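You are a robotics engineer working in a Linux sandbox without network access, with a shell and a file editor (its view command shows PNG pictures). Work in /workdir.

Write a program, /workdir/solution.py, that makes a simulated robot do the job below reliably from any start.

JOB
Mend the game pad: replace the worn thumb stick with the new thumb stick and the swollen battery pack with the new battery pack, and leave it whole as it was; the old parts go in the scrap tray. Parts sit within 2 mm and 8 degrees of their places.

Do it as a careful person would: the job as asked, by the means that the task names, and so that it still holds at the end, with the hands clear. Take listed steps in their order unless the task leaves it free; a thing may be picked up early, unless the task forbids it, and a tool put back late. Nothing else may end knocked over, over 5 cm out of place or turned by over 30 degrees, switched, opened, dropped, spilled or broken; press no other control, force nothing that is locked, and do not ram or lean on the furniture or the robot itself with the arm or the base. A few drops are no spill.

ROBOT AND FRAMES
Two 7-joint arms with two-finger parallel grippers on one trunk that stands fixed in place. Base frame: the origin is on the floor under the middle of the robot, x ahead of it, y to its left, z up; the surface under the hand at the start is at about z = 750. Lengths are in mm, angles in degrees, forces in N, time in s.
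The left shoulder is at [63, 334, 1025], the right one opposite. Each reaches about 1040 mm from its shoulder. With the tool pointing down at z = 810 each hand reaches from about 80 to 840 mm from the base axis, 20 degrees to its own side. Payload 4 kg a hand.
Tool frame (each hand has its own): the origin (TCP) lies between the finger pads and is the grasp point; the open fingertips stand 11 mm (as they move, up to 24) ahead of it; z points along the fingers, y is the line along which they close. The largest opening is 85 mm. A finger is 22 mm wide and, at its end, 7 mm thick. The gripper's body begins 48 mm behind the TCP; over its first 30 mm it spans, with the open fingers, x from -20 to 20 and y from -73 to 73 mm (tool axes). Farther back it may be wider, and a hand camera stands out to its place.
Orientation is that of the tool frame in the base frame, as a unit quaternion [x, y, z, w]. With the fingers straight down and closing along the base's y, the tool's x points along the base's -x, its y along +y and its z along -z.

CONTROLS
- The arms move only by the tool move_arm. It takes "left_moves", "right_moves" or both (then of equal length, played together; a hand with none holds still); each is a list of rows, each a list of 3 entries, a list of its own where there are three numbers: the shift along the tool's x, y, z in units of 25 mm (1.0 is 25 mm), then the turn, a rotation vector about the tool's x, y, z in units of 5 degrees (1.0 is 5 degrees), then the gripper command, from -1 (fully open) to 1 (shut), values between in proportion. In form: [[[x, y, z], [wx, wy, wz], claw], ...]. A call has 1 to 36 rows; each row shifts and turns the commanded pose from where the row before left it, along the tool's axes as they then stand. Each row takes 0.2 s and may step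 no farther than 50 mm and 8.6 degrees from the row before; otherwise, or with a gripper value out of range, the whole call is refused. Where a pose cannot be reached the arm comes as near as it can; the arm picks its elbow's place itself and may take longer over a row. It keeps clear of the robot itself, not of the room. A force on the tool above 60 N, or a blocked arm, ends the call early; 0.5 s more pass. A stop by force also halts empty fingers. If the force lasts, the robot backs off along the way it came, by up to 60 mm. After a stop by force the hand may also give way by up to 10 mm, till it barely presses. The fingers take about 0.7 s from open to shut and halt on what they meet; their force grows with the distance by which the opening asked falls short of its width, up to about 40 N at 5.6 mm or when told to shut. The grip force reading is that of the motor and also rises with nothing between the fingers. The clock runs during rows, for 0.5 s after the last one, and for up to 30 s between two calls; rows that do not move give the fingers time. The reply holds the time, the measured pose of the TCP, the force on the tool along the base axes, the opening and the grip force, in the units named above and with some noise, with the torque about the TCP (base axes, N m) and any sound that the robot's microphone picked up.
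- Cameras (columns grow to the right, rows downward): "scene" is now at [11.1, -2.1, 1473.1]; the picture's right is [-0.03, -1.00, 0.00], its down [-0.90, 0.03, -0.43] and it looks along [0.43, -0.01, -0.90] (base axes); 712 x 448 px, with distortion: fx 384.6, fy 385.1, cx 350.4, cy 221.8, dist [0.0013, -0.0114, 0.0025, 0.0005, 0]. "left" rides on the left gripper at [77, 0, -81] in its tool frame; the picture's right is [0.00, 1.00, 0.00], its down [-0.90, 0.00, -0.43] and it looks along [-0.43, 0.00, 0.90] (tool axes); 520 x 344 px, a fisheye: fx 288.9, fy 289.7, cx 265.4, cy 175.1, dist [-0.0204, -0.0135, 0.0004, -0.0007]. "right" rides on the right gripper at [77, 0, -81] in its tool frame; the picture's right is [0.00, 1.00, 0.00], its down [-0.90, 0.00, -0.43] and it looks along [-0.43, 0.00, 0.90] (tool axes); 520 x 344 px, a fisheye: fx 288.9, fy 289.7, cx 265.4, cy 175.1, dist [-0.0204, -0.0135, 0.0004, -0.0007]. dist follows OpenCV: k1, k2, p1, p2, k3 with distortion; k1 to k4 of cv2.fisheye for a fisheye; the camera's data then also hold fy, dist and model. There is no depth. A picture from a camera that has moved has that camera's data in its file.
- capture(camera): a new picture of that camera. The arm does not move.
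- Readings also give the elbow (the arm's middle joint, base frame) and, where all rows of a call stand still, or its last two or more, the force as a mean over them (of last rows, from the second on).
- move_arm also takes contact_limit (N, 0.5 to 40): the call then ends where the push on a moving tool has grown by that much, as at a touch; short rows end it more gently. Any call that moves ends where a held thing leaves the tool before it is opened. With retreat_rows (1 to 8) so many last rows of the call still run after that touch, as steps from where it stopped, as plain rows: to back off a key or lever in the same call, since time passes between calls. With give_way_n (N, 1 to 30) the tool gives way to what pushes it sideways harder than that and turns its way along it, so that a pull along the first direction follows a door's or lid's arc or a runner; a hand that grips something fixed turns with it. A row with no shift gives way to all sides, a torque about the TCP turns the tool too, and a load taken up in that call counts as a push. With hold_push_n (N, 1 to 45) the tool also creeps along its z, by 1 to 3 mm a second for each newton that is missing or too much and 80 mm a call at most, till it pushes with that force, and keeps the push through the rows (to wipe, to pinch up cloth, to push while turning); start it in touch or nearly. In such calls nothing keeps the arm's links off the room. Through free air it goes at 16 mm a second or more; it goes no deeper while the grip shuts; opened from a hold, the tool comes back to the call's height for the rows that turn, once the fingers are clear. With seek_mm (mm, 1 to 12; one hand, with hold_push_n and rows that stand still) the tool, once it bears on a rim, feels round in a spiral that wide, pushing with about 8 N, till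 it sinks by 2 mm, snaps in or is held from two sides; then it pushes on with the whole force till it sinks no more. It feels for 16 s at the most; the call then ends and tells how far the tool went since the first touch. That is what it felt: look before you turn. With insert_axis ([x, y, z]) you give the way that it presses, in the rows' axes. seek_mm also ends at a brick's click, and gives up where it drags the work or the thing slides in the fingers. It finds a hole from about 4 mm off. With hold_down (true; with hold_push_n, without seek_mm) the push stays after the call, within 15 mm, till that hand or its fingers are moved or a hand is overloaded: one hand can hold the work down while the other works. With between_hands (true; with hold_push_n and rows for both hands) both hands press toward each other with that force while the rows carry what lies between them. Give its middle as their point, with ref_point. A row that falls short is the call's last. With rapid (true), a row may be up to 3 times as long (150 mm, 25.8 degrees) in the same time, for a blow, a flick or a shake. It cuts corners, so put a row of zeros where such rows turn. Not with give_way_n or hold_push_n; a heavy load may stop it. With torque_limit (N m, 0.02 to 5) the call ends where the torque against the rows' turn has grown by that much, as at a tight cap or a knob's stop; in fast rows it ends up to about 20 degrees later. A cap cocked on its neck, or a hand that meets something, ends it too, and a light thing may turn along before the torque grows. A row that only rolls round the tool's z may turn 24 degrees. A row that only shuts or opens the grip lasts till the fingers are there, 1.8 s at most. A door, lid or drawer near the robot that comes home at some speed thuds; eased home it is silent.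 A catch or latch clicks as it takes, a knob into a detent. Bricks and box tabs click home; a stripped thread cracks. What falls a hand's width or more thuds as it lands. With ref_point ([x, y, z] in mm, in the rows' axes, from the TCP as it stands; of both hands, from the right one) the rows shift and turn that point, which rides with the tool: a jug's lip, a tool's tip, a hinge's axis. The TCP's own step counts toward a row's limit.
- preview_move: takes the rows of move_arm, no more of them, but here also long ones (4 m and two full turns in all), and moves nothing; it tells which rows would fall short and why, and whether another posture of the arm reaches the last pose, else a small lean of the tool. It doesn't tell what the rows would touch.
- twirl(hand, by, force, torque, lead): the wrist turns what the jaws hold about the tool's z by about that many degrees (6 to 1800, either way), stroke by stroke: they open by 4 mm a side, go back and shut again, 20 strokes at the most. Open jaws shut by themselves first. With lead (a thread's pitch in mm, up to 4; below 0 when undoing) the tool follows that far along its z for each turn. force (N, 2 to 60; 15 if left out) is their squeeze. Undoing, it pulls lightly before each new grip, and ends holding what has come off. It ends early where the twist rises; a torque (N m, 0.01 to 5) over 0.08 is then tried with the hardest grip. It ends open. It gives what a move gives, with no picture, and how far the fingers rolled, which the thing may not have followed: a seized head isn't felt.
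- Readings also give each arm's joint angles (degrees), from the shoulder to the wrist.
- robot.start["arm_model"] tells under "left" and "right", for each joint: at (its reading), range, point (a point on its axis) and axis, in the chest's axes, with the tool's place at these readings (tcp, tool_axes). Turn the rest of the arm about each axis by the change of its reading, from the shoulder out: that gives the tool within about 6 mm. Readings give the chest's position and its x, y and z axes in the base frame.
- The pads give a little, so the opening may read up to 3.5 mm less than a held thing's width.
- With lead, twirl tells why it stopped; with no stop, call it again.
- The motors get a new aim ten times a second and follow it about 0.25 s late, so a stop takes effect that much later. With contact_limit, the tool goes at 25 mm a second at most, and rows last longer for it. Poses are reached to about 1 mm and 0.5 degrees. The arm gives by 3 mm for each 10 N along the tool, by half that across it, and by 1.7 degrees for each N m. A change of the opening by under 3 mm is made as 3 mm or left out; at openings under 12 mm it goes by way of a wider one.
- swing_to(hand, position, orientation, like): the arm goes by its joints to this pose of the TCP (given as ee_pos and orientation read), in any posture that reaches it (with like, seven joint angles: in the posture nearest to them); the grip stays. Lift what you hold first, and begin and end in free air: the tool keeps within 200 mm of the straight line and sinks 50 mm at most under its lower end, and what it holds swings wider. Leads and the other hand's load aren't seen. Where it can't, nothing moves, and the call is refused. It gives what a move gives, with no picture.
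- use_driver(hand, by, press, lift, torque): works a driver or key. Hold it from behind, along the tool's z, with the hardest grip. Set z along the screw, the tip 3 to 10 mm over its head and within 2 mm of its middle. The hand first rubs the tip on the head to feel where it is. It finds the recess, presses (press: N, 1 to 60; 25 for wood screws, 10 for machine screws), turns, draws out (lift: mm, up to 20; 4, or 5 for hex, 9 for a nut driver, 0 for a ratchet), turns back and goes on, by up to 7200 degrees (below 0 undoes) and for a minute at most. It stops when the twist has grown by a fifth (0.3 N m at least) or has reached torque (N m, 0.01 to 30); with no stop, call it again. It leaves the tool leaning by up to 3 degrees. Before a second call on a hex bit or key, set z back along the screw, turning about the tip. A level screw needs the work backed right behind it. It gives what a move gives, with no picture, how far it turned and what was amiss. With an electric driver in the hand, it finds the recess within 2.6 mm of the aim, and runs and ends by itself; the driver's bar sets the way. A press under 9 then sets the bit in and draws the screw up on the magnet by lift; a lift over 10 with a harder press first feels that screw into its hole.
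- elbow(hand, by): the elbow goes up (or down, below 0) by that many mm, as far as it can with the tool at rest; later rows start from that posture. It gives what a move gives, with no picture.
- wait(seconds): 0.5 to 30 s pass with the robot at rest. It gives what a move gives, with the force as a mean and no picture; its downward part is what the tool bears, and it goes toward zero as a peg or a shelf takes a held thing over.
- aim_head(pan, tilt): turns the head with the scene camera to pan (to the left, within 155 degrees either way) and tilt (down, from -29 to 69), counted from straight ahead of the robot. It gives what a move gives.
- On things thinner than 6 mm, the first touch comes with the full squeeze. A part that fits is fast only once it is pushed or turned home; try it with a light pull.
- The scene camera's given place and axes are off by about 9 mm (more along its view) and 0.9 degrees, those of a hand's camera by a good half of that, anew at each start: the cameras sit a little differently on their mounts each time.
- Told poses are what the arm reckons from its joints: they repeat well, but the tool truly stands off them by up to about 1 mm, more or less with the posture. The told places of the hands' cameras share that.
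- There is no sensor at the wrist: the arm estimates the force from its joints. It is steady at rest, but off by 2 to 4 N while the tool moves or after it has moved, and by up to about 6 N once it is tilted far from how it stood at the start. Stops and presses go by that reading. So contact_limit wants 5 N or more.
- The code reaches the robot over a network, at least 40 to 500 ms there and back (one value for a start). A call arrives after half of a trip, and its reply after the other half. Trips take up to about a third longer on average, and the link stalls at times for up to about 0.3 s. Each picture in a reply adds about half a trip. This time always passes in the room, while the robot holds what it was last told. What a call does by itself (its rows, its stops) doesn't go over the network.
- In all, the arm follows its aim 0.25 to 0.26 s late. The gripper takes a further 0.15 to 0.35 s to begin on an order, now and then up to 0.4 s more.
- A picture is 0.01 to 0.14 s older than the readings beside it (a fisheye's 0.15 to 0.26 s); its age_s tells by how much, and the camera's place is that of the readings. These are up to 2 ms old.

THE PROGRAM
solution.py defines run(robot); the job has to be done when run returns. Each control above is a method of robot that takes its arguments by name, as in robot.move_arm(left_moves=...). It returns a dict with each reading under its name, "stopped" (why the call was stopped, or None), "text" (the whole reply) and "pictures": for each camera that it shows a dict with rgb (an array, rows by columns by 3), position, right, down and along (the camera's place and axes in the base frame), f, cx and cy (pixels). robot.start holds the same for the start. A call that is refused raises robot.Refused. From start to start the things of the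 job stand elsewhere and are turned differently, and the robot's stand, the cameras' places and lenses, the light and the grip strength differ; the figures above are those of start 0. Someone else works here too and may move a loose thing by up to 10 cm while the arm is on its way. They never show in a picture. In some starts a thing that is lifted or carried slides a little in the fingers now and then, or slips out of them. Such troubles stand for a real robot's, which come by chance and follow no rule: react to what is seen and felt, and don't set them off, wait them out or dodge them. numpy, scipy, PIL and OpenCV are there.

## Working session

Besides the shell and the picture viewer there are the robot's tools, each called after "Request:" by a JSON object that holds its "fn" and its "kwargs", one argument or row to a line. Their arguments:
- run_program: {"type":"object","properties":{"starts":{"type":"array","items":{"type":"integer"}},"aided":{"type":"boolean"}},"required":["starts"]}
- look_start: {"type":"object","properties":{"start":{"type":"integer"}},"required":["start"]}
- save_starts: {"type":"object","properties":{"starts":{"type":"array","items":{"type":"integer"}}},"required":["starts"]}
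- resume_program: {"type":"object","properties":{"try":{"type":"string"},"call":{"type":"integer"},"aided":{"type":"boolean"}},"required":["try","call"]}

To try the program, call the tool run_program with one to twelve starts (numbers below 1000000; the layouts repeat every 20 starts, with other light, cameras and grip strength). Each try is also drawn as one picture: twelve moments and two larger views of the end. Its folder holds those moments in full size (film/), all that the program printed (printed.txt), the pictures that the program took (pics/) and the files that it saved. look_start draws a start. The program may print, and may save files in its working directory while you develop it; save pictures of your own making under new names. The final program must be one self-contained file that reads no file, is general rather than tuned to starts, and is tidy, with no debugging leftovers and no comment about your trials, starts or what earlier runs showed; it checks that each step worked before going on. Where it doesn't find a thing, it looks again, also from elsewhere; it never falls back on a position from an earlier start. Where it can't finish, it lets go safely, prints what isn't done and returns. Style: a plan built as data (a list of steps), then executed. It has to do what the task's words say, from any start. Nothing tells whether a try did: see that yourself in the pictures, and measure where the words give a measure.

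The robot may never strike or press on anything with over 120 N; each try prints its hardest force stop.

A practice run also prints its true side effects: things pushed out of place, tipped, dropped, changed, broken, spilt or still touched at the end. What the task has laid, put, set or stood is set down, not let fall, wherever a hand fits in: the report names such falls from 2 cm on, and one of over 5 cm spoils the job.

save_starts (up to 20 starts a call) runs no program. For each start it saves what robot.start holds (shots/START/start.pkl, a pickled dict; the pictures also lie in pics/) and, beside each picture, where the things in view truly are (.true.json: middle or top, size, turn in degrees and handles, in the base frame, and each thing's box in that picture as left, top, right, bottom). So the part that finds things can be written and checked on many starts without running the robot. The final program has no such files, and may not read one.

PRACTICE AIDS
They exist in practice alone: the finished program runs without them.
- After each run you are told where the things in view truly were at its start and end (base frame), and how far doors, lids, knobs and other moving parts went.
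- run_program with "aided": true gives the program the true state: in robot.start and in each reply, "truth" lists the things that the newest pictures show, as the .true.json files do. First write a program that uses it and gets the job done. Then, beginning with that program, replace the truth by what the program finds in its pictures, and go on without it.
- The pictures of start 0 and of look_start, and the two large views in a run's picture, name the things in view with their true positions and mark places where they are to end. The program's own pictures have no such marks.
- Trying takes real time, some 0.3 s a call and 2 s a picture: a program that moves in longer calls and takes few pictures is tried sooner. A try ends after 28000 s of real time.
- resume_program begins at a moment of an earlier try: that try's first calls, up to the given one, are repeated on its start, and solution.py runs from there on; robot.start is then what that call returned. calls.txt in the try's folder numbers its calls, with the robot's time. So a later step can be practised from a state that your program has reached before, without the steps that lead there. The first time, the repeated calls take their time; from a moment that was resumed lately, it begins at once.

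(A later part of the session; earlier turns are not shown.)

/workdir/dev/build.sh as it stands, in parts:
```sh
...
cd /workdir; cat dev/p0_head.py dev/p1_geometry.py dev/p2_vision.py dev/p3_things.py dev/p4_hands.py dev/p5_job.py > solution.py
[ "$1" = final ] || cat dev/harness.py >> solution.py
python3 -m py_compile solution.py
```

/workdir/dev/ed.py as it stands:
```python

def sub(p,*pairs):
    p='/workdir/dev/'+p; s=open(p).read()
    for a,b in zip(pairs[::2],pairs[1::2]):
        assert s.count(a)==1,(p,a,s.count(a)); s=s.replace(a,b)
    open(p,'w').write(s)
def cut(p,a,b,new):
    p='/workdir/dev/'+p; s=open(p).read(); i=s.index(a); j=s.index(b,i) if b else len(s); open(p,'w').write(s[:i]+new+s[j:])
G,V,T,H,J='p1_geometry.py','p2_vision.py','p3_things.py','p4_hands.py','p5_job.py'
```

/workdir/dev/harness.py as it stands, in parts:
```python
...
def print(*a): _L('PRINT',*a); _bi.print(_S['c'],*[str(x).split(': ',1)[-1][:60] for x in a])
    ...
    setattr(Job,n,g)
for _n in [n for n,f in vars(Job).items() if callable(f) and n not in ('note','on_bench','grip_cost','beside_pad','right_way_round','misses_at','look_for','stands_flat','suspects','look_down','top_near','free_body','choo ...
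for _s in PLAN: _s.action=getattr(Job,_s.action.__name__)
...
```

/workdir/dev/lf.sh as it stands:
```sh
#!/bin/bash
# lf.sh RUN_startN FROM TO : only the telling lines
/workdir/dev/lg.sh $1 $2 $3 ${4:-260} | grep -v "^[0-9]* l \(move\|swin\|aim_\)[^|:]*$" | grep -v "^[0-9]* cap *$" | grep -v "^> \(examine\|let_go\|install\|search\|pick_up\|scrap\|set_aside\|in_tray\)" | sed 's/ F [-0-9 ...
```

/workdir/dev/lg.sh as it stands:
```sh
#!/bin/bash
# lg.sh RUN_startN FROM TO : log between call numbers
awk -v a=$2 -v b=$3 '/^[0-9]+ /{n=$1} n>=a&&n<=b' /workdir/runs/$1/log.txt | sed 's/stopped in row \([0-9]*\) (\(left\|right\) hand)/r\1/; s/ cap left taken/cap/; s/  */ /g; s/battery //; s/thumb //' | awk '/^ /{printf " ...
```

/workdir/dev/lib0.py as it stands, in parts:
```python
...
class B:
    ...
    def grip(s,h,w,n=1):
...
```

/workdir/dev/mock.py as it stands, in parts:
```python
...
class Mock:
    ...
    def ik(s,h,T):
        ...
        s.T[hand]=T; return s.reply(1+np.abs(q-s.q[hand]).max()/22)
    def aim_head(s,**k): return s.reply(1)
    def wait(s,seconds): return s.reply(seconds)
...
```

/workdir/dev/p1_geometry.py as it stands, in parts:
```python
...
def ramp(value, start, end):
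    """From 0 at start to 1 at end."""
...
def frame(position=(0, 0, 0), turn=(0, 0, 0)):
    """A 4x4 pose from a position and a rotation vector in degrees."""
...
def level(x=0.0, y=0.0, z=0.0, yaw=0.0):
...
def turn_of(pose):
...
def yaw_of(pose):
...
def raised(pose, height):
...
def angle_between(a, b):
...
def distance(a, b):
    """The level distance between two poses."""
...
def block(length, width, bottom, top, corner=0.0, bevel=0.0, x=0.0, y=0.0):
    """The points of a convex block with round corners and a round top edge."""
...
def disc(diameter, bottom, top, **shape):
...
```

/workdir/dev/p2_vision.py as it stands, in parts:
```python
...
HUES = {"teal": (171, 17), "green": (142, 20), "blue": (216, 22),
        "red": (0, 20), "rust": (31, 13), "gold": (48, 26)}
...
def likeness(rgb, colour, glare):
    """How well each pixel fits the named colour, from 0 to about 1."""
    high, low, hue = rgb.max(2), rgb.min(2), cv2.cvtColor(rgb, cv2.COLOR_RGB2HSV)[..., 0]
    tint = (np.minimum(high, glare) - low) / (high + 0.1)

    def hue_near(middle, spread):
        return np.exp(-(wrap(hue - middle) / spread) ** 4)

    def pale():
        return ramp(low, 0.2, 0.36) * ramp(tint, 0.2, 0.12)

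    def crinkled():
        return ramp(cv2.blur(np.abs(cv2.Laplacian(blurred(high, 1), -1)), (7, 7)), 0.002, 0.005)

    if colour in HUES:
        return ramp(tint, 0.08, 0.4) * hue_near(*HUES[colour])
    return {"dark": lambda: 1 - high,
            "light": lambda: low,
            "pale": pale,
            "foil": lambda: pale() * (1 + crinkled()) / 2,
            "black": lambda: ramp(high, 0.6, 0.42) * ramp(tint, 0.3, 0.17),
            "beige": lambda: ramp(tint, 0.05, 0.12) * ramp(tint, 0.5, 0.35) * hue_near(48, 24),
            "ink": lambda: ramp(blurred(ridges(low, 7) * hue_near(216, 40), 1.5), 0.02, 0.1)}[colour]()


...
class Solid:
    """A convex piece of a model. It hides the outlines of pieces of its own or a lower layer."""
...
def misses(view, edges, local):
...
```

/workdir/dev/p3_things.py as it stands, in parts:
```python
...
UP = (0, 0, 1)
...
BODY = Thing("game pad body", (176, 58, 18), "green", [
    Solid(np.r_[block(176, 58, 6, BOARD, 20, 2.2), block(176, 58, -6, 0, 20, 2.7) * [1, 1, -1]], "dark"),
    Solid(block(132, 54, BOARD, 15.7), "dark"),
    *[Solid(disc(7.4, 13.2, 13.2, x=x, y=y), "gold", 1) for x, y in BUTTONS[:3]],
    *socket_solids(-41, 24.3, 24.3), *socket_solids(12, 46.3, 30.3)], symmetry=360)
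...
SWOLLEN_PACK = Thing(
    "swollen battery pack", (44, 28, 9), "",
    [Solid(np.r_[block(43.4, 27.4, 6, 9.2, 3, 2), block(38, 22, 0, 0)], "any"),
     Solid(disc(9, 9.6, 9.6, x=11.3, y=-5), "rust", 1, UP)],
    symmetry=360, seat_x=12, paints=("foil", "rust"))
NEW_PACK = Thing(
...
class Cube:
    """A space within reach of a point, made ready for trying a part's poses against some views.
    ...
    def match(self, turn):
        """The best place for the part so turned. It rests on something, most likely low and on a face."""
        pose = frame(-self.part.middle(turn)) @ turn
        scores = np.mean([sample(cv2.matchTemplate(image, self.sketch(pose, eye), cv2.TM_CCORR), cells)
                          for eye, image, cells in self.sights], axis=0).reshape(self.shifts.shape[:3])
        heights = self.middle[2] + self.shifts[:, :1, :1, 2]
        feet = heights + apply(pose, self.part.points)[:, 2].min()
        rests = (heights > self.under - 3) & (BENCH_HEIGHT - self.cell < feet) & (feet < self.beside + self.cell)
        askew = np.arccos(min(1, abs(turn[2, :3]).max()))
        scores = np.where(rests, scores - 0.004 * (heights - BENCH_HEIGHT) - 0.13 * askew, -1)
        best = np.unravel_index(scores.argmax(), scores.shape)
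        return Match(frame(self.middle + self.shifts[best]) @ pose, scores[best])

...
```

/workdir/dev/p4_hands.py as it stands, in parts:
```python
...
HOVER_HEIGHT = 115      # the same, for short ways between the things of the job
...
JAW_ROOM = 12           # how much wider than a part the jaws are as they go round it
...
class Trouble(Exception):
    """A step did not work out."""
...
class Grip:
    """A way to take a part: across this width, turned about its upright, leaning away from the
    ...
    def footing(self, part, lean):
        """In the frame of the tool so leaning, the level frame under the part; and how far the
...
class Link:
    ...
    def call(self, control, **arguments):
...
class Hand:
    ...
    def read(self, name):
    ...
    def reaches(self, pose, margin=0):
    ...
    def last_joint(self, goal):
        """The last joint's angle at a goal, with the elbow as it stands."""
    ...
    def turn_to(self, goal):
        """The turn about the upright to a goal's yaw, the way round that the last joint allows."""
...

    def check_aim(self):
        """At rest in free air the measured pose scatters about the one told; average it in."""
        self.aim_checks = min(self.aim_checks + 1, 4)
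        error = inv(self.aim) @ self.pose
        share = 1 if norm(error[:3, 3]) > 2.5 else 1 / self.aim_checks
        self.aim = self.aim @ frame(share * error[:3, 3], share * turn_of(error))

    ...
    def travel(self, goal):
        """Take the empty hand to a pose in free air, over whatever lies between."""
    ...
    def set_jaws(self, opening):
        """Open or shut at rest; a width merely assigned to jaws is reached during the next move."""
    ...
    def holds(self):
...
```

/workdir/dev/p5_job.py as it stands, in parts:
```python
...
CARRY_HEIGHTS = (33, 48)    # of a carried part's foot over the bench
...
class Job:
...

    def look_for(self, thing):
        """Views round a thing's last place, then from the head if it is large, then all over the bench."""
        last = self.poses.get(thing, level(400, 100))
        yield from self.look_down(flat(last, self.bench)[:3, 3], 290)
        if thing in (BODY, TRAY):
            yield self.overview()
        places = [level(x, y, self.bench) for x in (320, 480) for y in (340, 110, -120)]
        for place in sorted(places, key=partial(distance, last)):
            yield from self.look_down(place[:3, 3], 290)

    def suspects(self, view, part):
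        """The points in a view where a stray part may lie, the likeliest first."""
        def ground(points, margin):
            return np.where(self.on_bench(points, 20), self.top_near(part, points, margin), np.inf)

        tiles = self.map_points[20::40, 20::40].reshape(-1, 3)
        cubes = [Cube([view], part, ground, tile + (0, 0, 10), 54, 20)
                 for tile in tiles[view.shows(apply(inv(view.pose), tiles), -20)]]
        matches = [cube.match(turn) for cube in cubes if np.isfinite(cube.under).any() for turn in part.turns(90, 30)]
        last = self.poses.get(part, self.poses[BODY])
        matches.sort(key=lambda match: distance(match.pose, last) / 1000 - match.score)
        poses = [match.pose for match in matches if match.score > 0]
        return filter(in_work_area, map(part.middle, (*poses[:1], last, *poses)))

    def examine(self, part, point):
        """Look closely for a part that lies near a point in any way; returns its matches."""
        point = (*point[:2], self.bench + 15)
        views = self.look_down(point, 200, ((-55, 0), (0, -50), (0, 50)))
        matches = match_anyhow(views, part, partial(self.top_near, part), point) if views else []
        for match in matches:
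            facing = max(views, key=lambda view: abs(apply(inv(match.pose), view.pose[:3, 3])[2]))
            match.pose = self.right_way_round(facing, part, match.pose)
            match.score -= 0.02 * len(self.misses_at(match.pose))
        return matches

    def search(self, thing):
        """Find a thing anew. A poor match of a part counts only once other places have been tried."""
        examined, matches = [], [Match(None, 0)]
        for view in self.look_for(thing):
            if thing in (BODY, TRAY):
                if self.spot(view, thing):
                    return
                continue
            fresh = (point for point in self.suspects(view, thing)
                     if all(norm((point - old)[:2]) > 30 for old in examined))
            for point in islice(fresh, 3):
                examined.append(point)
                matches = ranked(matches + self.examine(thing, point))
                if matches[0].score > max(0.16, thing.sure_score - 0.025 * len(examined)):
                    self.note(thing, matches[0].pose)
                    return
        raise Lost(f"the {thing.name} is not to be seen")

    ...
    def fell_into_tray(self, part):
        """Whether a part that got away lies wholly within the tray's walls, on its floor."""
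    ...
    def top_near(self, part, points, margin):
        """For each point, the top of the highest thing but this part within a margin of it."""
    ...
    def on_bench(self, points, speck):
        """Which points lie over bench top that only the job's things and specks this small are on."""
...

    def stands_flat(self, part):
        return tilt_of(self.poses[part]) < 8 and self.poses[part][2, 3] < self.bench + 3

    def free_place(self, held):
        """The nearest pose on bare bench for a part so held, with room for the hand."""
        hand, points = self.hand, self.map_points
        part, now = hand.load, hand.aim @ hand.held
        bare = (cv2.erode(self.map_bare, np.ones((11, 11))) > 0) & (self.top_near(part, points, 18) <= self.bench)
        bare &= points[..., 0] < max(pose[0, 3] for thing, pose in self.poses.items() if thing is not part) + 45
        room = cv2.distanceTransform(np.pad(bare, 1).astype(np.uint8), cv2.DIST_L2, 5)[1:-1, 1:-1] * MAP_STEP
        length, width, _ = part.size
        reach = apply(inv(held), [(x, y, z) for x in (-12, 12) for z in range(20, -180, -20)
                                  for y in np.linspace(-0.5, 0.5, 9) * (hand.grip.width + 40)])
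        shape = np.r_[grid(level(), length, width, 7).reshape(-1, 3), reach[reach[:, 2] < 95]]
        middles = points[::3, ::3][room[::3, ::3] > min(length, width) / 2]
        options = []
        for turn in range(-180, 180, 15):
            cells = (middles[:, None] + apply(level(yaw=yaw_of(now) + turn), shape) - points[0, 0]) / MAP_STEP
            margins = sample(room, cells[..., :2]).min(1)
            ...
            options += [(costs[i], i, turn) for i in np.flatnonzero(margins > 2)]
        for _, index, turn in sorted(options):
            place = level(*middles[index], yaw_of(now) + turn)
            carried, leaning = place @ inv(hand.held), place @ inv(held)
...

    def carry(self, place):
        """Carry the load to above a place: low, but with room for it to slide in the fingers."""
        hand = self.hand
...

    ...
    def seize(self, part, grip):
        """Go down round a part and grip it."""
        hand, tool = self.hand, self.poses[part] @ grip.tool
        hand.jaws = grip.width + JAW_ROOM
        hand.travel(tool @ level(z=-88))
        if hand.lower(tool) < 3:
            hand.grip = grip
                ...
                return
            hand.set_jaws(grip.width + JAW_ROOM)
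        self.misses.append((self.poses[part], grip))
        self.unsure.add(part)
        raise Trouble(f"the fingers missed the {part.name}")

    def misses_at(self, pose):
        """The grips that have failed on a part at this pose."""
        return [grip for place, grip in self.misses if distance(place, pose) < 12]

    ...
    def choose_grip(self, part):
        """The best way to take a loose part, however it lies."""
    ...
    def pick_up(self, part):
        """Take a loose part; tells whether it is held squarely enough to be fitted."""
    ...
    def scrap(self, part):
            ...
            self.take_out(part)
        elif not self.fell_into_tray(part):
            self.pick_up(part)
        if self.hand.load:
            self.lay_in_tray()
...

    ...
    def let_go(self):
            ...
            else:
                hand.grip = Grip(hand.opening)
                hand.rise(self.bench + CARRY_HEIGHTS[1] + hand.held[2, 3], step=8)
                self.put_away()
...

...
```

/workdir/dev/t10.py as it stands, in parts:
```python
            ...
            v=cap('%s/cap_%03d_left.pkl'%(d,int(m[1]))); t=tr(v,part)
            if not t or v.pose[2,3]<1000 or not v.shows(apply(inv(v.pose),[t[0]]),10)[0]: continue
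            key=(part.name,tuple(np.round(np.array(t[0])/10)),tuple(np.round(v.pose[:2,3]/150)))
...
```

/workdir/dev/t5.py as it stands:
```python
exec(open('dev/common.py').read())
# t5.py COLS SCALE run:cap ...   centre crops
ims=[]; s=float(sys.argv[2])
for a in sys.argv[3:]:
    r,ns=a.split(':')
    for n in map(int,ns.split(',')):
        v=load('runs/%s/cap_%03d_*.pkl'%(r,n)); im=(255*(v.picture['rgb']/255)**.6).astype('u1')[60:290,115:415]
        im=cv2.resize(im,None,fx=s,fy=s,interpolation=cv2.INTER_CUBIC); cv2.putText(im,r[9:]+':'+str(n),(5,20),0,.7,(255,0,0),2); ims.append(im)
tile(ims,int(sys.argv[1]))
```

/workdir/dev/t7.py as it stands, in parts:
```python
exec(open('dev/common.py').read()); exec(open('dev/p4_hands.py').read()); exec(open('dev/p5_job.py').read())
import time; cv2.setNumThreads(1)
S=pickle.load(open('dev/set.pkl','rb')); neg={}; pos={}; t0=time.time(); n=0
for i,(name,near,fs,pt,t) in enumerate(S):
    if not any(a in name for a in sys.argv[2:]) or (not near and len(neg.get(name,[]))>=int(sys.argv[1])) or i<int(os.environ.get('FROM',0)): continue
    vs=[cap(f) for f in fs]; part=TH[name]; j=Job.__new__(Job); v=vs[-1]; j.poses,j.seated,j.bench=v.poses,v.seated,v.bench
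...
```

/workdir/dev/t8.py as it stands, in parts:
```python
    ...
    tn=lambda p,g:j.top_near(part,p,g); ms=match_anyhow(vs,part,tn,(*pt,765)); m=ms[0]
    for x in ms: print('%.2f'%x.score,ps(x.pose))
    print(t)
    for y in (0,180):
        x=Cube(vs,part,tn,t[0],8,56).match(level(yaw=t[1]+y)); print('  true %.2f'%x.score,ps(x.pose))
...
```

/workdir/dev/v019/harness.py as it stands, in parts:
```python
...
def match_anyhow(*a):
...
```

```bash
cd /workdir; dev/lg.sh 020_start2 108 131 230; echo; dev/lf.sh 020_start4 173 300 200
```

```text
108 l move 3 t251 P 462.9 93.1 830.3 F 0.1 0.2 -0.9 w 0.0 j -14 99 65 
PRINT fit the new stick: the new thumb stick has slipped
> let_go
109 l move 3 t252 P 462.9 93.1 830.3 F 0.1 0.1 -1.0 w 0.0 j -14 99 65 
110 l move 3 t254 P 462.9 93.1 830.3 F 0.1 0.1 -1.0 w 34.0 j -14 99 65 
111 l move 5 t256 P 462.5 92.5 864.5 F 0.1 2.6 -3.3 w 34.0 j -15 97 66 
> install new stick
> pick_up new stick
> search new stick
112 l move 7 t258 P 468.2 108.6 934.7 F 1.5 0.5 -1.7 w 85.2 j -28 95 89 
113 cap
> examine new stick
114 l move 8 t264 P 482.0 167.2 860.7 F -0.1 0.5 -0.3 w 85.2 j -27 100 98 
115 cap
116 l move 7 t266 P 514.8 102.8 861.2 F 1.3 1.3 -0.4 w 85.2 j -26 90 91 
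117 cap
118 l move 8 t269 P 419.6 133.2 860.7 F 0.2 0.2 -0.1 w 85.2 j -29 110 94 
119 cap | examine [460. 95.] 0.60 [460. 96. 761.] T90 0.55 [460. 95. 760.] T90
120 l move 4 t277 P 419.5 132.7 920.2 F -0.5 1.0 -1.2 w 34.3 j -30 106 93 
121 l swin 0 t288 P 456.2 87.8 920.2 F 0.1 0.3 -1.4 w 34.3 j 0 94 -94 
122 l move 6 t289 P 455.5 87.9 877.3 F 0.0 1.4 -0.6 w 34.3 j 1 97 -94 
123 l move 18 cont=7 t294 P 455.0 88.3 788.7 F -0.8 1.5 -1.5 w 34.3 j 1 102 -94 
124 l move 3 t295 P 455.0 88.3 788.8 F -0.8 1.5 -1.3 w 21.9 j 1 102 -94  | TRUE nstick 459 96 761 y154 t90
125 l move 5 t297 P 455.3 88.4 803.7 F -0.6 -0.2 -2.8 w 21.9 j 1 101 -94  | TRUE nstick 459 96 776 y154 t90 | held (15.3 0.0 40.2 y-90.0 t0.0) 22.0 270.0 90.0 0.0 -6.0
> put_away
126 l move 15 t301 P 406.6 231.2 823.0 F -0.8 0.9 -1.5 w 21.9 j -9 120 -57  | TRUE nstick 413 236 795 y124 t91
127 l move 13 t306 P 380.4 213.3 810.5 F -0.1 0.6 -3.1 w 21.9 j 44 139 -176 left hand out of reach, approached as far as the arm can: row 9 (row 9: the arm would meet the robot's body; short by 5.0 mm and 7.0 degrees) | TRUE nstic
PRINT fit the new stick: the left arm fell short of its aim
> let_go
128 l move 3 t307 P 380.5 213.2 810.6 F -0.1 0.6 -3.2 w 21.9 j 44 139 -176 
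129 l move 6 t309 P 380.8 214.1 839.4 F -1.3 0.0 -5.3 w 21.9 j 42 139 -165  | TRUE nstick 403 228 827 y124 t41
> put_away
130 l move 18 t310 P 379.9 212.3 823.4 F -1.8 0.6 -2.7 w 21.9 j 39 139 -174 left hand out of reach, approached as far as the arm can: row 3 (row 3: the arm would meet the robot's body; short by 16.0 mm and 4.0 degrees) | TRUE nsti
PRINT fit the new stick: the left arm fell short of its aim
> let_go
131 l move 3 t311 P 379.8 212.4 823.5 F -1.8 0.6 -2.6 w 21.9 j 39 139 -174  | TRUE nstick 403 228 813 y124 t37


PRINT scrap the swollen pack: the swollen battery pack has slipped
> fell_into_tray swollen pack
184 cap | examine [323. -46.] 0.17 [319. -47. 758.] T171 0.16 [319. -47. 759.] T167
190 cap | examine [363. -10.] 0.20 [320. -47. 759.] T171 0.20 [320. -47. 759.] T169
198 cap | examine [251. 9.] 0.21 [248. 5. 764.] T94 0.21 [248. 5. 764.] T94
206 cap | examine [ 338. -218.] 0.10 [ 331. -218. 763.] T126 0.09 [ 332. -222. 763.] T80
211 l 263.0 6.3 775.6 w 35.7  | TRUE clamp 246 6 756 y0 t0
PRINT scrap the swollen pack: the fingers missed the swollen battery pack
> fell_into_tray swollen pack
223 cap | examine [246. 6.] 0.18 [248. 6. 764.] T94 0.18 [248. 6. 764.] T94
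229 cap | examine [307. -59.] 0.17 [322. -47. 757.] T176 0.17 [322. -47. 757.] T176
235 cap | examine [420. -30.] 0.09 [422. -37. 766.] T110 0.09 [422. -37. 766.] T110
243 cap | examine [517. -83.] 0.22 [ 504. -110. 765.] T88 0.22 [ 504. -110. 765.] T88
245 l cont=7 501.2 -125.8 818.9 w 56.1 r14: TOUCH
246 l cont=7 501.4 -125.8 818.8 w 56.1 r3: TOUCH
PRINT scrap the swollen pack: the fingers missed the swollen battery pack
> fell_into_tray swollen pack
255 cap | examine [ 302. -218.] 0.15 [ 288. -225. 764.] T88 0.15 [ 288. -225. 764.] T88
263 cap | examine [ 504. -110.] 0.14 [ 466. -132. 764.] T80 0.12 [526. -95. 764.] T98
269 cap | examine [ 502. -178.] 0.08 [ 486. -166. 764.] T90 0.08 [ 486. -166. 764.] T90
277 cap | examine [ 625. -120.] 0.16 [658. -69. 764.] T101 0.15 [658. -70. 764.] T101
285 cap | examine [318. -51.] 0.17 [319. -47. 760.] T168 0.17 [319. -47. 759.] T169
291 cap | examine [530. -91.] 0.13 [ 542. -110. 764.] T92 0.13 [ 542. -110. 764.] T92
295 l cont=7 328.2 -52.6 778.2 w 40.7  | TRUE spack 272 -74 754 y-30 t180
PRINT scrap the swollen pack: the fingers missed the swollen battery pack
> fell_into_tray swollen pack
```

```bash
cd /workdir && grep TRUE runs/020_start4/log.txt | grep -o "spack[^;]*" | tail -7 | tr '\n' '|'; echo; dev/lf.sh 020_start9 149 192 220; echo; dev/lf.sh 020_start19 120 140 220; dev/lf.sh 020_start19 165 200 220; python3 dev/t5.py 3 1 020_start4:180,182,184 020_start9:156,158,160
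```

```text
spack 376 12 767 y-46 t0|spack 375 13 783 y-46 t0|spack 362 -10 790 y-47 t0|spack 318 -49 754 y-28 t180|spack 272 -74 754 y-30 t180|spack 277 -64 754 y-22 t180|spack 272 -74 754 y-22 t180|

PRINT scrap the swollen pack: the swollen battery pack has slipped
> fell_into_tray swollen pack
160 cap | examine [344. 1.] 0.41 [344. 4. 754.] T0 0.41 [344. 3. 754.] T0
162 cap | spot swollen pack False []
170 cap | examine [344. 1.] 0.43 [345. 2. 760.] T14 0.42 [345. 2. 761.] T18
172 l cont=7 335.2 9.3 780.8 w 39.9 r18: TOUCH | TRUE nstick 455 115 777 y-139 t0
173 l 336.6 8.9 782.5 w 0.0  | TRUE spack 338 -10 755 y156 t0
174 l 335.4 9.7 780.6 w 39.9  | TRUE body 424 88 759 y-140 t0; spack 337 -11 755 y157 t0
PRINT scrap the swollen pack: the fingers missed the swollen battery pack
> fell_into_tray swollen pack
184 cap | examine [291. 9.] 0.33 [339. -10. 759.] T168 0.32 [339. -10. 760.] T166
189 l 332.2 -10.6 780.6 w 28.0  | TRUE spack 338 -10 755 y156 t0
190 l 332.0 -10.8 794.9 w 28.0  | TRUE spack 338 -11 769 y156 t0 | held (2.7 -0.7 34.7 y-0.0 t0.0) 28.0 0.0 156.0 0.0 0.0
> lay_in_tray
191 l 370.4 -103.0 832.7 w 28.0  | TRUE spack 369 -104 806 y-176 t16
192 cap | spot scrap tray (350.4 -104.0 750.1 y-179.9 t0.0) ['0.93', '0.93']


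122 cap | spot new stick (343.7 218.0 750.0 y26.5 t0.0) ['0.90', '0.90']
124 l cont=7 343.0 218.3 777.8 w 34.0  | TRUE nstick 287 236 763 y173 t0
PRINT fit the new stick: the fingers missed the new thumb stick
136 cap | examine [289. 236.] 0.58 [287. 235. 763.] T0 0.58 [287. 235. 764.] T1
138 cap | spot new stick (287.3 235.1 750.0 y-6.4 t0.0) ['0.92', '0.92']

PRINT scrap the swollen pack: the swollen battery pack has slipped
> fell_into_tray swollen pack
177 cap | examine [351. 54.] 0.76 [350. 54. 772.] T177 0.76 [350. 54. 772.] T177
180 l 349.5 54.7 796.0 w 0.0 r3: the held thing left the tool | TRUE body 351 68 759 y-125 t0; nstick 375 102 777 y145 t0; spack 344 59 767 y-125 t0
181 l 349.5 54.7 796.0 w 40.0  | TRUE nstick 374 102 777 y145 t0
PRINT scrap the swollen pack: the fingers missed the swollen battery pack
> fell_into_tray swollen pack
190 cap | examine [344. 59.] 0.70 [344. 59. 771.] T177 0.70 [344. 59. 771.] T177
193 l 343.9 58.5 792.6 w 28.1  | TRUE body 350 69 759 y-125 t0; spack 343 59 768 y-124 t0
194 l 344.3 58.9 807.4 w 28.1  | TRUE spack 344 59 783 y-124 t0 | held (1.8 -0.7 28.0 y-0.0 t0.0) 28.0 0.0 177.0 0.0 0.0
> lay_in_tray
195 l 367.8 -97.9 825.4 w 28.1  | TRUE spack 368 -98 800 y-157 t1
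196 cap | spot scrap tray (349.9 -105.5 750.0 y179.8 t0.0) ['0.96', '0.96']
197 l 330.0 -105.7 825.4 w 28.1  | TRUE spack 330 -105 801 y-157 t1
198 l cont=7 330.1 -105.4 783.6 w 28.1 r11: TOUCH | TRUE spack 330 -105 759 y-157 t1
199 l 330.1 -105.5 783.6 w 40.0  | TRUE spack 330 -105 758 y-157 t0
```

View /workdir/dev/m.png

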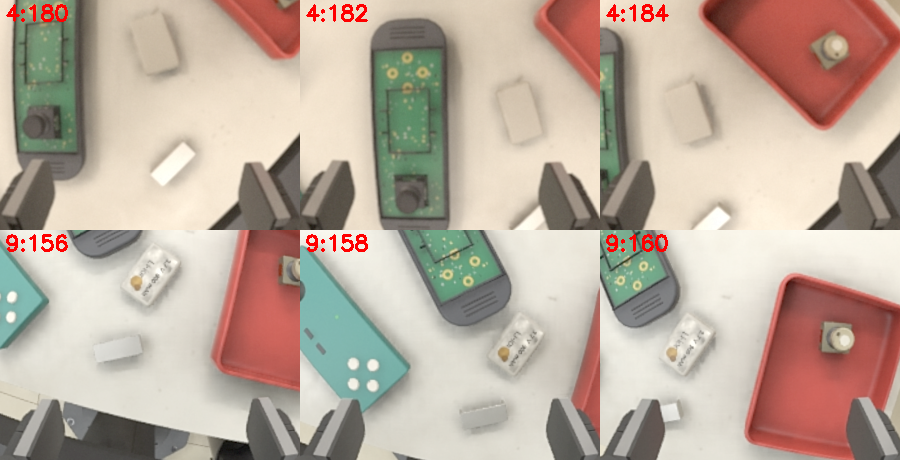

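```bash
cd /workdir && grep -l preview runs/*/calls.txt | head -3; cat > solution.py <<'EOF'
def run(robot):
    for rows in ([[[0,0,2],[0,0,3],-1]], [[[0,0,2],[0,0,0],-1],[[18,-14,0],[0,0,0],-1]], [[[0,0,2],[0,0,30],-1],[[0,0,0],[0,0,30],-1]]):
        r=robot.preview_move(left_moves=rows); print({k:str(v)[:420] for k,v in r.items() if not k.startswith(('left_','right_','chest'))})
EOF
```

```text
(no output)
```

Request:
{"fn": "run_program", "kwargs": {
  "starts": [0],
  "aided": true
}}

```text
start 0: the program ran to its end; ended at 1 s after 3 calls; force stops 0; side effects: none; picture: runs/021_start0/film.png
truly, at the start (base frame, mm): game pad body middle [394.0, 47.0, 759.0], turned -64.0 degrees; battery pack middle [284.0, 225.0, 754.0], turned 107.0 degrees; thumb stick middle [393.0, 262.0, 763.0], turned -17.0 degrees; face shell middle [394.0, 47.0, 772.0], turned -64.0 degrees; worn thumb stick middle [375.0, 84.0, 777.0], turned -64.0 degrees; scrap tray top [350.0, -155.0, 754.0], turned -90.0 degrees; heating plate plug middle [555.0, -130.0, 783.0], turned 90.0 degrees; toothbrush middle [545.0, 360.0, 758.0], turned 94.0 degrees; cleaning sponge middle [550.0, 500.0, 761.0]; scrap tray middle [350.0, -155.0, 764.0], turned -90.0 degrees; spare battery middle [630.0, 355.0, 752.0], turned 85.0 degrees; spare battery middle [635.0, 480.0, 752.0], turned 94.0 degrees; small plastic cup middle [648.0, 550.0, 770.0], turned 90.0 degrees; heating plate cord middle [662.0, -65.0, 762.0]; alcohol pad tin middle [555.0, 595.0, 757.0], turned 90.0 degrees; lid middle [638.0, 677.0, 860.0], turned -90.0 degrees
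truly, at the end (base frame, mm): game pad body middle [394.0, 47.0, 759.0], turned -64.0 degrees; battery pack middle [284.0, 225.0, 754.0], turned 107.0 degrees; thumb stick middle [393.0, 262.0, 763.0], turned -17.0 degrees; face shell middle [394.0, 47.0, 772.0], turned -64.0 degrees; worn thumb stick middle [375.0, 84.0, 777.0], turned -64.0 degrees; scrap tray top [350.0, -155.0, 754.0], turned -90.0 degrees; heating plate plug middle [555.0, -130.0, 783.0], turned 90.0 degrees; toothbrush middle [545.0, 360.0, 758.0], turned 94.0 degrees; cleaning sponge middle [550.0, 500.0, 761.0]; scrap tray middle [350.0, -155.0, 764.0], turned -90.0 degrees; spare battery middle [630.0, 355.0, 752.0], turned 85.0 degrees; spare battery middle [635.0, 480.0, 752.0], turned 94.0 degrees; small plastic cup middle [648.0, 550.0, 770.0], turned 90.0 degrees; heating plate cord middle [662.0, -65.0, 762.0]; alcohol pad tin middle [555.0, 595.0, 757.0], turned 90.0 degrees; lid middle [638.0, 677.0, 860.0], turned -90.0 degrees
{'stopped': 'None', 'text': 'every row is in reach', 'every row is in reach': '', 'truth': "[{'name': 'game pad body', 'centre': [394.0, 47.0, 759.0], 'size': [176.0, 58.0, 18.0], 'yaw': -64.0, 'tilt': 0, 'foot_top_z': [750.0, 767.0]}, {'name': 'battery pack', 'centre': [284.0, 225.0, 754.0], 'size': [44.0, 28.0, 9.0], 'yaw': 107.0, 'tilt': 0, 'foot_top_z': [750.0, 759.0]}, {'name': 'thumb stick', 'centre': [393.0, 262.0, 763.0], 'size': [22.0, 22.0, 27.0], 'yaw': -17.0, 'tilt': 0, 'foot_top_z': [750.0, 777", 'pictures': '{}'}
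{'stopped': 'None', 'text': "left hand would fall short: row 2 (row 2: the arm would meet the robot's body; short by 107.0 mm and 0.0 degrees; no clear posture reaches the last pose from here; it does with the tool turned by [-15.0, 0.0, 0.0] degrees about the base axes)", 'left hand would fall short': "row 2 (row 2: the arm would meet the robot's body; short by 107.0 mm and 0.0 degrees; no clear posture reaches the last pose from here; it does with the tool turned by [-15.0, 0.0, 0.0] degrees about the base axes)", 'truth': "[{'name': 'game pad body', 'centre': [394.0, 47.0, 759.0], 'size': [176.0, 58.0, 18.0], 'yaw': -64.0, 'tilt': 0, 'foot_top_z': [750.0, 767.0]}, {'name': 'battery pack', 'centre': [284.0, 225.0, 754.0], 'size': [44.0, 28.0, 9.0], 'yaw': 107.0, 'tilt': 0, 'foot_top_z': [750.0, 759.0]}, {'name': 'thumb stick', 'centre': [393.0, 262.0, 763.0], 'size': [22.0, 22.0, 27.0], 'yaw': -17.0, 'tilt': 0, 'foot_top_z': [750.0, 777", 'pictures': '{}'}
{'stopped': 'None', 'text': 'every row is in reach', 'every row is in reach': '', 'truth': "[{'name': 'game pad body', 'centre': [394.0, 47.0, 759.0], 'size': [176.0, 58.0, 18.0], 'yaw': -64.0, 'tilt': 0, 'foot_top_z': [750.0, 767.0]}, {'name': 'battery pack', 'centre': [284.0, 225.0, 754.0], 'size': [44.0, 28.0, 9.0], 'yaw': 107.0, 'tilt': 0, 'foot_top_z': [750.0, 759.0]}, {'name': 'thumb stick', 'centre': [393.0, 262.0, 763.0], 'size': [22.0, 22.0, 27.0], 'yaw': -17.0, 'tilt': 0, 'foot_top_z': [750.0, 777", 'pictures': '{}'}
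```

```bash
cd /workdir && python3 - <<'EOF'
exec(open('/workdir/dev/ed.py').read())
sub(H,'''    def check_aim(self):''','''    def can_follow(self, *path):
        """Whether the arm can go straight from pose to pose, from the posture that it has."""
        steps = [inv(start) @ end for start, end in zip((self.aim, *path), path)]
        rows = [[(step[:3, 3] / 25).tolist(), (turn_of(step) / 5).tolist(), 1] for step in steps]
        return "fall short" not in self.link.call("preview_move", **{f"{self.side}_moves": rows})["text"]

    def check_aim(self):''')
cut(J,'        for _, index, turn in sorted(options):','    def carry(','''        refused = []
        for _, index, turn in sorted(options):
            place = level(*middles[index], yaw_of(now) + turn)
            above = raised(place, CARRY_HEIGHTS[1])
            carried, leaning = above @ inv(hand.held), place @ inv(held)
            if (hand.reaches(carried) and hand.reaches(leaning) and hand.reaches(place @ Grip(width).tool, 20)
                    and distance(place, self.poses[BODY] @ level(120)) > 45
                    and abs(hand.turn_to(carried)) < 170 and abs(hand.last_joint(carried)) < 150
                    and all(distance(place, old) > 60 or angle_between(place, old) > 20 for old in refused)):
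                if hand.can_follow(carried, above @ inv(held), leaning, raised(leaning, HOVER_HEIGHT)):
                    return place
                refused.append(place)
        raise Trouble(f"there is no room for the {part.name} on the bench")

''')
sub(J,'''        hand.jaws = grip.width + JAW_ROOM
        hand.travel(tool @ level(z=-88))
''','''        self.misses.append((self.poses[part], grip))
        self.unsure.add(part)
        hand.jaws = grip.width + JAW_ROOM
        hand.travel(tool @ level(z=-88))
''','''            hand.set_jaws(grip.width + JAW_ROOM)
        self.misses.append((self.poses[part], grip))
        self.unsure.add(part)
''','''            hand.set_jaws(grip.width + JAW_ROOM)
''','"""Go down round a part and grip it."""','"""Go down round a part and grip it. The grip counts as a miss till it holds."""',
'''        elif not self.fell_into_tray(part):
            self.pick_up(part)
''','''        elif not self.fell_into_tray(part):
            self.seize(part, self.choose_grip(part))
''',
'''        def ground(points, margin):
            return np.where(self.on_bench(points, 20), self.top_near(part, points, margin), np.inf)

''','','Cube([view], part, ground, ','Cube([view], part, partial(self.ground, part), ','match_anyhow(views, part, partial(self.top_near, part), point)','match_anyhow(views, part, partial(self.ground, part), point)',
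'''    def stands_flat(''','''    def ground(self, part, points, margin):
        """The same tops as places for a stray part to rest on; there are none off the bare bench."""
        return np.where(self.on_bench(points, 20), self.top_near(part, points, margin), np.inf)

    def stands_flat(''',
'''                hand.grip = Grip(hand.opening)
''','''                if hand.grip.lean:
                    hand.held = hand.grip.footing(hand.load, 0)[0]
                hand.grip = Grip(hand.opening)
''')
sub(T,'''    symmetry=360, seat_x=12, paints=("foil", "rust"))''','''    seat_x=12, paints=("foil",), most_tilt=70)''',
'''    [Solid(np.r_[block(43.4, 27.4, 6, 9.2, 3, 2), block(38, 22, 0, 0)], "any"),
     Solid(disc(9, 9.6, 9.6, x=11.3, y=-5), "rust", 1, UP)],
''','''    [Solid(block(43.4, 27.4, 0, 9, 2, 1), "any")],
''')
s=open('/workdir/dev/'+T).read().replace('top_near','ground'); open('/workdir/dev/'+T,'w').write(s)
sub('mock.py',"    def aim_head(","""    def preview_move(s,left_moves):
        q=s.q['left']; T=s.T['left']; ok=True
        for sh,tu,_ in left_moves:
            for f in np.linspace(.1,1,10): ok=ok and s.ik('left',T@frame(np.array(sh)*25*f,np.array(tu)*5*f))
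            T=T@frame(np.array(sh)*25,np.array(tu)*5)
        s.q['left']=q; s.n+=1; return dict(stopped=None,text='ok' if ok else 'would fall short')
    def aim_head(""")
sub('harness.py',"'note','on_bench',","'note','ground','on_bench',")
sub('t7.py',"(not near and","(near and part_in(name,fs)) or (not near and") if 0 else None
EOF
cp dev/set.pkl dev/set19.pkl; python3 dev/mkset.py | grep swollen.*\\[ ; OMP_NUM_THREADS=1 timeout 500 python3 dev/t7.py 40 swollen
```

```text
swollen battery pack [('9', 754, 0), ('9', 754, 0), ('19', 769, 8), ('19', 767, 0), ('4', 754, 180), ('4', 754, 180), ('4', 754, 180), ('4', 754, 180), ('5', 754, 0), ('9', 754, 0), ('9', 754, 0)]
swollen battery pack 159:0.32 e4 t1/0 | 174:0.32 e4 t0/0 | 177:0.34 e3 t0/0 | 178:0.29 e4 t1/0 | 200:0.66 e2 t2/8 | 201:0.68 e1 t0/0 | 207:0.16 e4 t1/180 | 208:0.17 e4 t0/180 | 212:0.19 e4 t0/180 | 219:0.19 e3 t0/180 | 220:0.17 e3 t0/180 | 221:0.14 e4 t0/180 | 228:0.29 e4 t0/0 | 229:0.38 e3 t0/0 | 231:0.31 e3 t0/0 | 232:0.31 e5 t2/0 | 234:0.30 e4 t0/0 
   neg [(0.2, 227), (0.2, 186), (0.19, 187), (0.19, 165), (0.18, 210), (0.18, 176)]
3.9s each
```

```bash
cd /workdir && sed -i 's/for x in ms: print/for x in ms[:1]: print/; s/for y in (0,180)/for y in (0,)/' dev/t8.py && python3 dev/t8.py 159 207 232 221
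```

```text
0.32 [366.11 -11.25 750.45] yaw 165.5 tilt 1.8
([363.0, -8.0, 754.0], 163.0, 0)
  true 0.32 [366.78  -6.11 749.5 ] yaw 163.0 tilt 0.0
0.16 [321.93 -46.98 749.5 ] yaw 152.0 tilt 1.1
([318.0, -49.0, 754.0], -28.0, 180)
  true 0.16 [321.78 -47.11 749.5 ] yaw -28.0 tilt 0.0
0.31 [348.76   5.24 751.39] yaw -20.8 tilt 2.0
([344.0, 3.0, 754.0], 158.0, 0)
  true 0.29 [347.78   4.89 749.5 ] yaw 158.0 tilt 0.0
0.14 [275.41 -71.09 749.5 ] yaw -22.0 tilt 0.8
([272.0, -74.0, 754.0], -22.0, 180)
  true 0.14 [274.84 -71.16 749.5 ] yaw -22.0 tilt 0.0
```

View /workdir/dev/m.png

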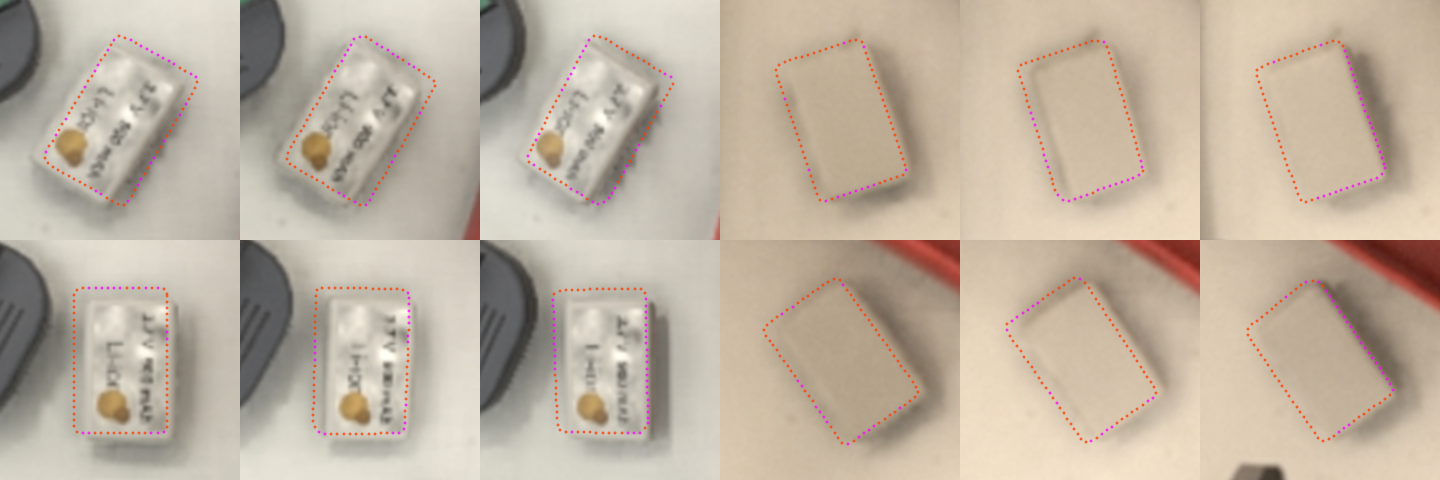

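```bash
cd /workdir && python3 - <<'EOF'
exec(open('/workdir/dev/ed.py').read())
sub(T,'''[Solid(block(43.4, 27.4, 0, 9, 2, 1), "any")],''','''[Solid(np.r_[block(43.4, 27.4, 7.5, 8.5, 2), block(34, 18, 0, 0)], "any")],''')
sub('t7.py',"import time;","if os.environ.get('PAINT'): SWOLLEN_PACK.paints=(os.environ['PAINT'],)\nimport time;")
EOF
export OMP_NUM_THREADS=1; (timeout 500 python3 dev/t7.py 40 swollen >/tmp/a.txt & PAINT=pale timeout 500 python3 dev/t7.py 40 swollen >/tmp/b.txt; wait); cat /tmp/a.txt /tmp/b.txt
```

```text
swollen battery pack 159:0.31 e3 t0/0 | 174:0.33 e4 t23/0 | 177:0.36 e4 t19/0 | 178:0.30 e5 t19/0 | 200:0.77 e3 t10/8 | 201:0.75 e2 t0/0 | 207:0.18 e3 t0/180 | 208:0.20 e3 t1/180 | 212:0.19 e3 t0/180 | 219:0.24 e3 t18/180 | 220:0.17 e3 t1/180 | 221:0.17 e3 t1/180 | 228:0.33 e2 t0/0 | 229:0.35 e3 t0/0 | 231:0.33 e3 t21/0 | 232:0.32 e6 t18/0 | 234:0.32 e4 t0/0 
   neg [(0.25, 187), (0.24, 210), (0.22, 165), (0.2, 170), (0.19, 172), (0.19, 160)]
3.8s each
swollen battery pack 159:0.32 e3 t0/0 | 174:0.31 e3 t0/0 | 177:0.36 e4 t19/0 | 178:0.30 e5 t19/0 | 200:0.77 e3 t10/8 | 201:0.75 e2 t0/0 | 207:0.36 e3 t0/180 | 208:0.36 e3 t1/180 | 212:0.37 e3 t1/180 | 219:0.42 e3 t18/180 | 220:0.36 e3 t0/180 | 221:0.36 e3 t0/180 | 228:0.33 e2 t0/0 | 229:0.36 e2 t1/0 | 231:0.33 e3 t21/0 | 232:0.33 e6 t18/0 | 234:0.33 e4 t0/0 
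   neg [(0.33, 214), (0.33, 210), (0.31, 227), (0.3, 213), (0.3, 176), (0.3, 171)]
3.7s each
```

```bash
cd /workdir && python3 - <<'EOF'
exec(open('/workdir/dev/ed.py').read())
sub(T,'paints=("foil",), most_tilt=70)','paints=("pale",), most_tilt=70, sure_score=0.36)','0.13 * askew','0.16 * min(askew, 0.4)')
cut(V,'    def pale():','    if colour in HUES:','')
sub(V,'''            "pale": pale,
            "foil": lambda: pale() * (1 + crinkled()) / 2,
''','''            "pale": lambda: ramp(low, 0.2, 0.36) * ramp(tint, 0.2, 0.12),
''')
sub(J,'''        return [grip for place, grip in self.misses if distance(place, pose) < 12]''','''        return [grip for place, grip in self.misses if max(distance(place, pose), angle_between(place, pose)) < 14]''',
'''            match.score -= 0.02 * len(self.misses_at(match.pose))
        return matches
''','''            match.score -= 0.03 * len(self.misses_at(match.pose)) + min(self.remoteness(part, match.pose), 0.06)
        return matches
''',
'''        last = self.poses.get(part, self.poses[BODY])
        matches.sort(key=lambda match: distance(match.pose, last) / 1000 - match.score)
''','''        matches.sort(key=lambda match: self.remoteness(part, match.pose) - match.score)
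''','(*poses[:1], last, *poses)','(*poses[:1], self.last_place(part), *poses)',
'''    def look_for(self, thing):''','''    def last_place(self, thing):
        return self.poses.get(thing, level(400, 100))

    def remoteness(self, part, pose):
        """What a match loses by lying away from the part's last place."""
        return max(distance(pose, self.last_place(part)) - 25, 0) / 1000

    def look_for(self, thing):''','last = self.poses.get(thing, level(400, 100))','last = self.last_place(thing)','max(0.16, thing.sure','max(0.14, thing.sure')
sub('t10.py',"            if not t or v.pose","            if not any(a in part.name for a in sys.argv[1:]) or not t or v.pose")
sub('harness.py',"'note','ground',","'note','last_place','remoteness','ground',")
EOF
export OMP_NUM_THREADS=1; (timeout 500 python3 dev/t7.py 0 swollen "new thumb" >/tmp/a.txt & timeout 500 python3 dev/t10.py swollen >/tmp/b.txt; wait); cat /tmp/a.txt /tmp/b.txt; dev/lf.sh 020_start3 110 215 170 | grep -v "cap | fit\|spot"
```

```text
new thumb stick 0:0.60 e1 t0/0 | 3:0.33 e2 t0/0 | 6:0.34 e4 t1/0 | 74:0.43 e0 t100/103 | 75:0.41 e1 t99/103 | 80:0.58 e1 t0/0 | 103:0.37 e0 t91/92 | 104:0.38 e0 t89/92 | 123:0.38 e0 t105/107 | 125:0.35 e2 t104/107 | 158:0.56 e0 t0/0 | 191:0.59 e1 t100/101 | 192:0.59 e1 t0/0 | 196:0.29 e6 t3/0 | 199:0.58 e0 t1/0 | 202:0.60 e1 t90/90 | 203:0.59 e2 t0/0 | 206:0.53 e1 t0/0 
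   neg []
swollen battery pack 159:0.32 e3 t0/0 | 174:0.31 e3 t0/0 | 200:0.77 e3 t2/8 | 201:0.75 e2 t0/0 | 207:0.36 e3 t0/180 | 212:0.37 e4 t0/180 | 220:0.36 e3 t0/180 | 221:0.36 e3 t0/180 | 229:0.36 e2 t1/0 | 231:0.33 e3 t0/0 | 232:0.32 e2 t1/0 
   neg []
5.0s each
swollen battery pack 9:192 t0 #3 @251,-148 | 9:261 t0 #1 | 9:281 t0 #1 | 9:345 t0 #1 | 9:427 t0 #2 @285,22 | 9:490 t0 #1 | 9:514 t0 #1
0.9565260410308838

PRINT fit the new stick: the new thumb stick has slipped
121 cap | examine [482. -13.] 0.59 [483. -11. 763.] T1 0.59 [483. -11. 763.] T2
128 l 483.1 -12.1 777.8 w 22.1  | TRUE nstick 482 -12 764 y42 t0
130 l 482.6 -11.3 793.2 w 22.1  | TRUE nstick 482 -11 779 y42 t0 | held (-0.5 -0.0 28.2 y-180.0 t0.6) 22.0 180.0 0.0 0.0 0.0
> line_up
131 l 469.2 -22.9 812.9 w 22.1  | TRUE nstick 469 -23 799 y-12 t0
133 l 509.5 -78.0 817.1 w 22.1  | TRUE nstick 509 -78 803 y-12 t0
134 l cont=7 509.6 -77.8 800.7 w 22.1  | TRUE nstick 509 -77 786 y-12 t0
> ease_in
136 l 509.4 -78.2 798.5 w 22.1  | TRUE nstick 510 -78 784 y-12 t0
137 l cont=7 509.6 -78.0 792.3 w 22.1 r6: TOUCH | TRUE body 500 -118 759 y-103 t0; nstick 510 -78 778 y-12 t0; spack 498 -130 76
138 l hold=30 509.5 -78.0 790.7 w 22.1 heard: snap | TRUE body 501 -118 759 y-103 t0; nstick 510 -78 776 y-12 t1
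139 l 509.7 -78.5 790.3 w 34.0  | TRUE body 502 -118 759 y-103 t0; nstick 511 -78 777 y-12 t0; spack 499 -130 767 y-103 t0
140 l 506.1 -74.7 842.1 w 34.0  | TRUE body 498 -115 759 y-102 t0; nstick 506 -75 777 y-11 t0; spack 495 -127 767 y-102 t0
> view_pad
> take_out swollen pack
> view_pad
148 l 495.7 -126.8 791.5 w 28.1  | TRUE body 498 -115 759 y-101 t0; spack 495 -127 768 y-101 t0
149 l 495.1 -126.4 806.8 w 28.1  | TRUE spack 495 -127 783 y-101 t0 | held (0.1 0.1 28.7 y179.8 t0.3) 28.0 180.0 0.0 0.0 0.0
> lay_in_tray
150 l 334.3 -54.2 826.3 w 28.1  | TRUE spack 334 -54 803 y-104 t1
152 l 336.5 -49.9 825.8 w 28.1  | TRUE spack 336 -50 802 y-104 t0
153 l cont=7 336.4 -50.4 782.3 w 28.1 r11: TOUCH | TRUE spack 336 -51 759 y-104 t0
154 l 336.4 -50.5 782.3 w 40.0  | TRUE spack 336 -51 758 y-104 t0
166 l 387.0 44.4 792.1 w 28.1  | TRUE npack 387 44 769 y-141 t0 | held (0.6 -0.0 27.6 y-180.0 t0.3) 28.0 180.0 0.0 0.0 0.0
> line_up
167 l 505.0 -82.6 824.0 w 28.1  | TRUE npack 505 -83 801 y-102 t0
DROP np 2 0.8 20
169 l 497.0 -117.2 824.5 w 28.1  | TRUE npack 497 -118 801 y-101 t0
170 l 498.4 -110.8 824.1 w 28.1  | TRUE npack 497 -119 803 y-101 t20
171 l 498.4 -110.8 824.0 w 43.9  | TRUE body 498 -115 759 y-102 t0; npack 497 -115 770 y-100 t6
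PRINT fit the new pack: the new battery pack has slipped
184 cap | examine [ 494. -115.] 0.59 [ 498. -116. 771.] T10 0.59 [ 498. -116. 771.] T10
188 l 496.4 -114.2 808.6 w 28.1  | TRUE body 497 -115 759 y-102 t0; npack 497 -115 785 y-100 t6 | held (0.4 -0.0 31.8 y180.0 t0.0
> put_away
189 l 397.4 31.7 814.7 w 28.1  | TRUE npack 397 32 791 y-100 t7
190 l 398.2 35.3 809.9 w 28.1  | TRUE npack 397 31 786 y-100 t5
191 l cont=7 398.5 35.0 780.1 w 28.1 r8: TOUCH | TRUE npack 397 31 757 y-100 t5
192 l 398.3 34.9 780.1 w 40.0  | TRUE npack 397 30 755 y-100 t0
199 l 396.7 29.3 777.3 w 28.1  | TRUE npack 396 30 755 y-99 t0
201 l 396.8 29.4 792.3 w 28.1  | TRUE npack 397 30 770 y-99 t0 | held (-0.5 -0.1 27.2 y179.8 t0.7) 28.0 180.0 0.0 0.0 0.0
> line_up
202 l 503.4 -83.7 825.4 w 28.1  | TRUE npack 503 -83 803 y-101 t0
203 cap | TRUE npack 503 -83 802 y-101 t0 | fit track (0.0 0.0 0.0 y-0.0 t0.0) 0.98 364
204 l 494.7 -127.1 824.9 w 28.1  | TRUE npack 495 -127 802 y-101 t0
205 l cont=7 494.9 -128.0 800.6 w 28.1  | TRUE npack 495 -127 778 y-101 t0
206 cap | TRUE npack 495 -127 777 y-101 t0 | fit follo (0.0 -0.0 0.2 y-0.3 t0.0) 1.00 64 | fit track (-0.3 -0.2 0.0 y-0.2 t0.0) 0.91 228
> ease_in
207 l 494.4 -127.5 797.8 w 28.1  | TRUE npack 495 -127 775 y-101 t0
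208 l cont=7 494.8 -127.5 791.4 w 28.1  | TRUE npack 495 -127 768 y-101 t0
209 l 494.7 -127.5 791.5 w 40.0  | TRUE npack 495 -127 767 y-102 t0
> view_pad
```

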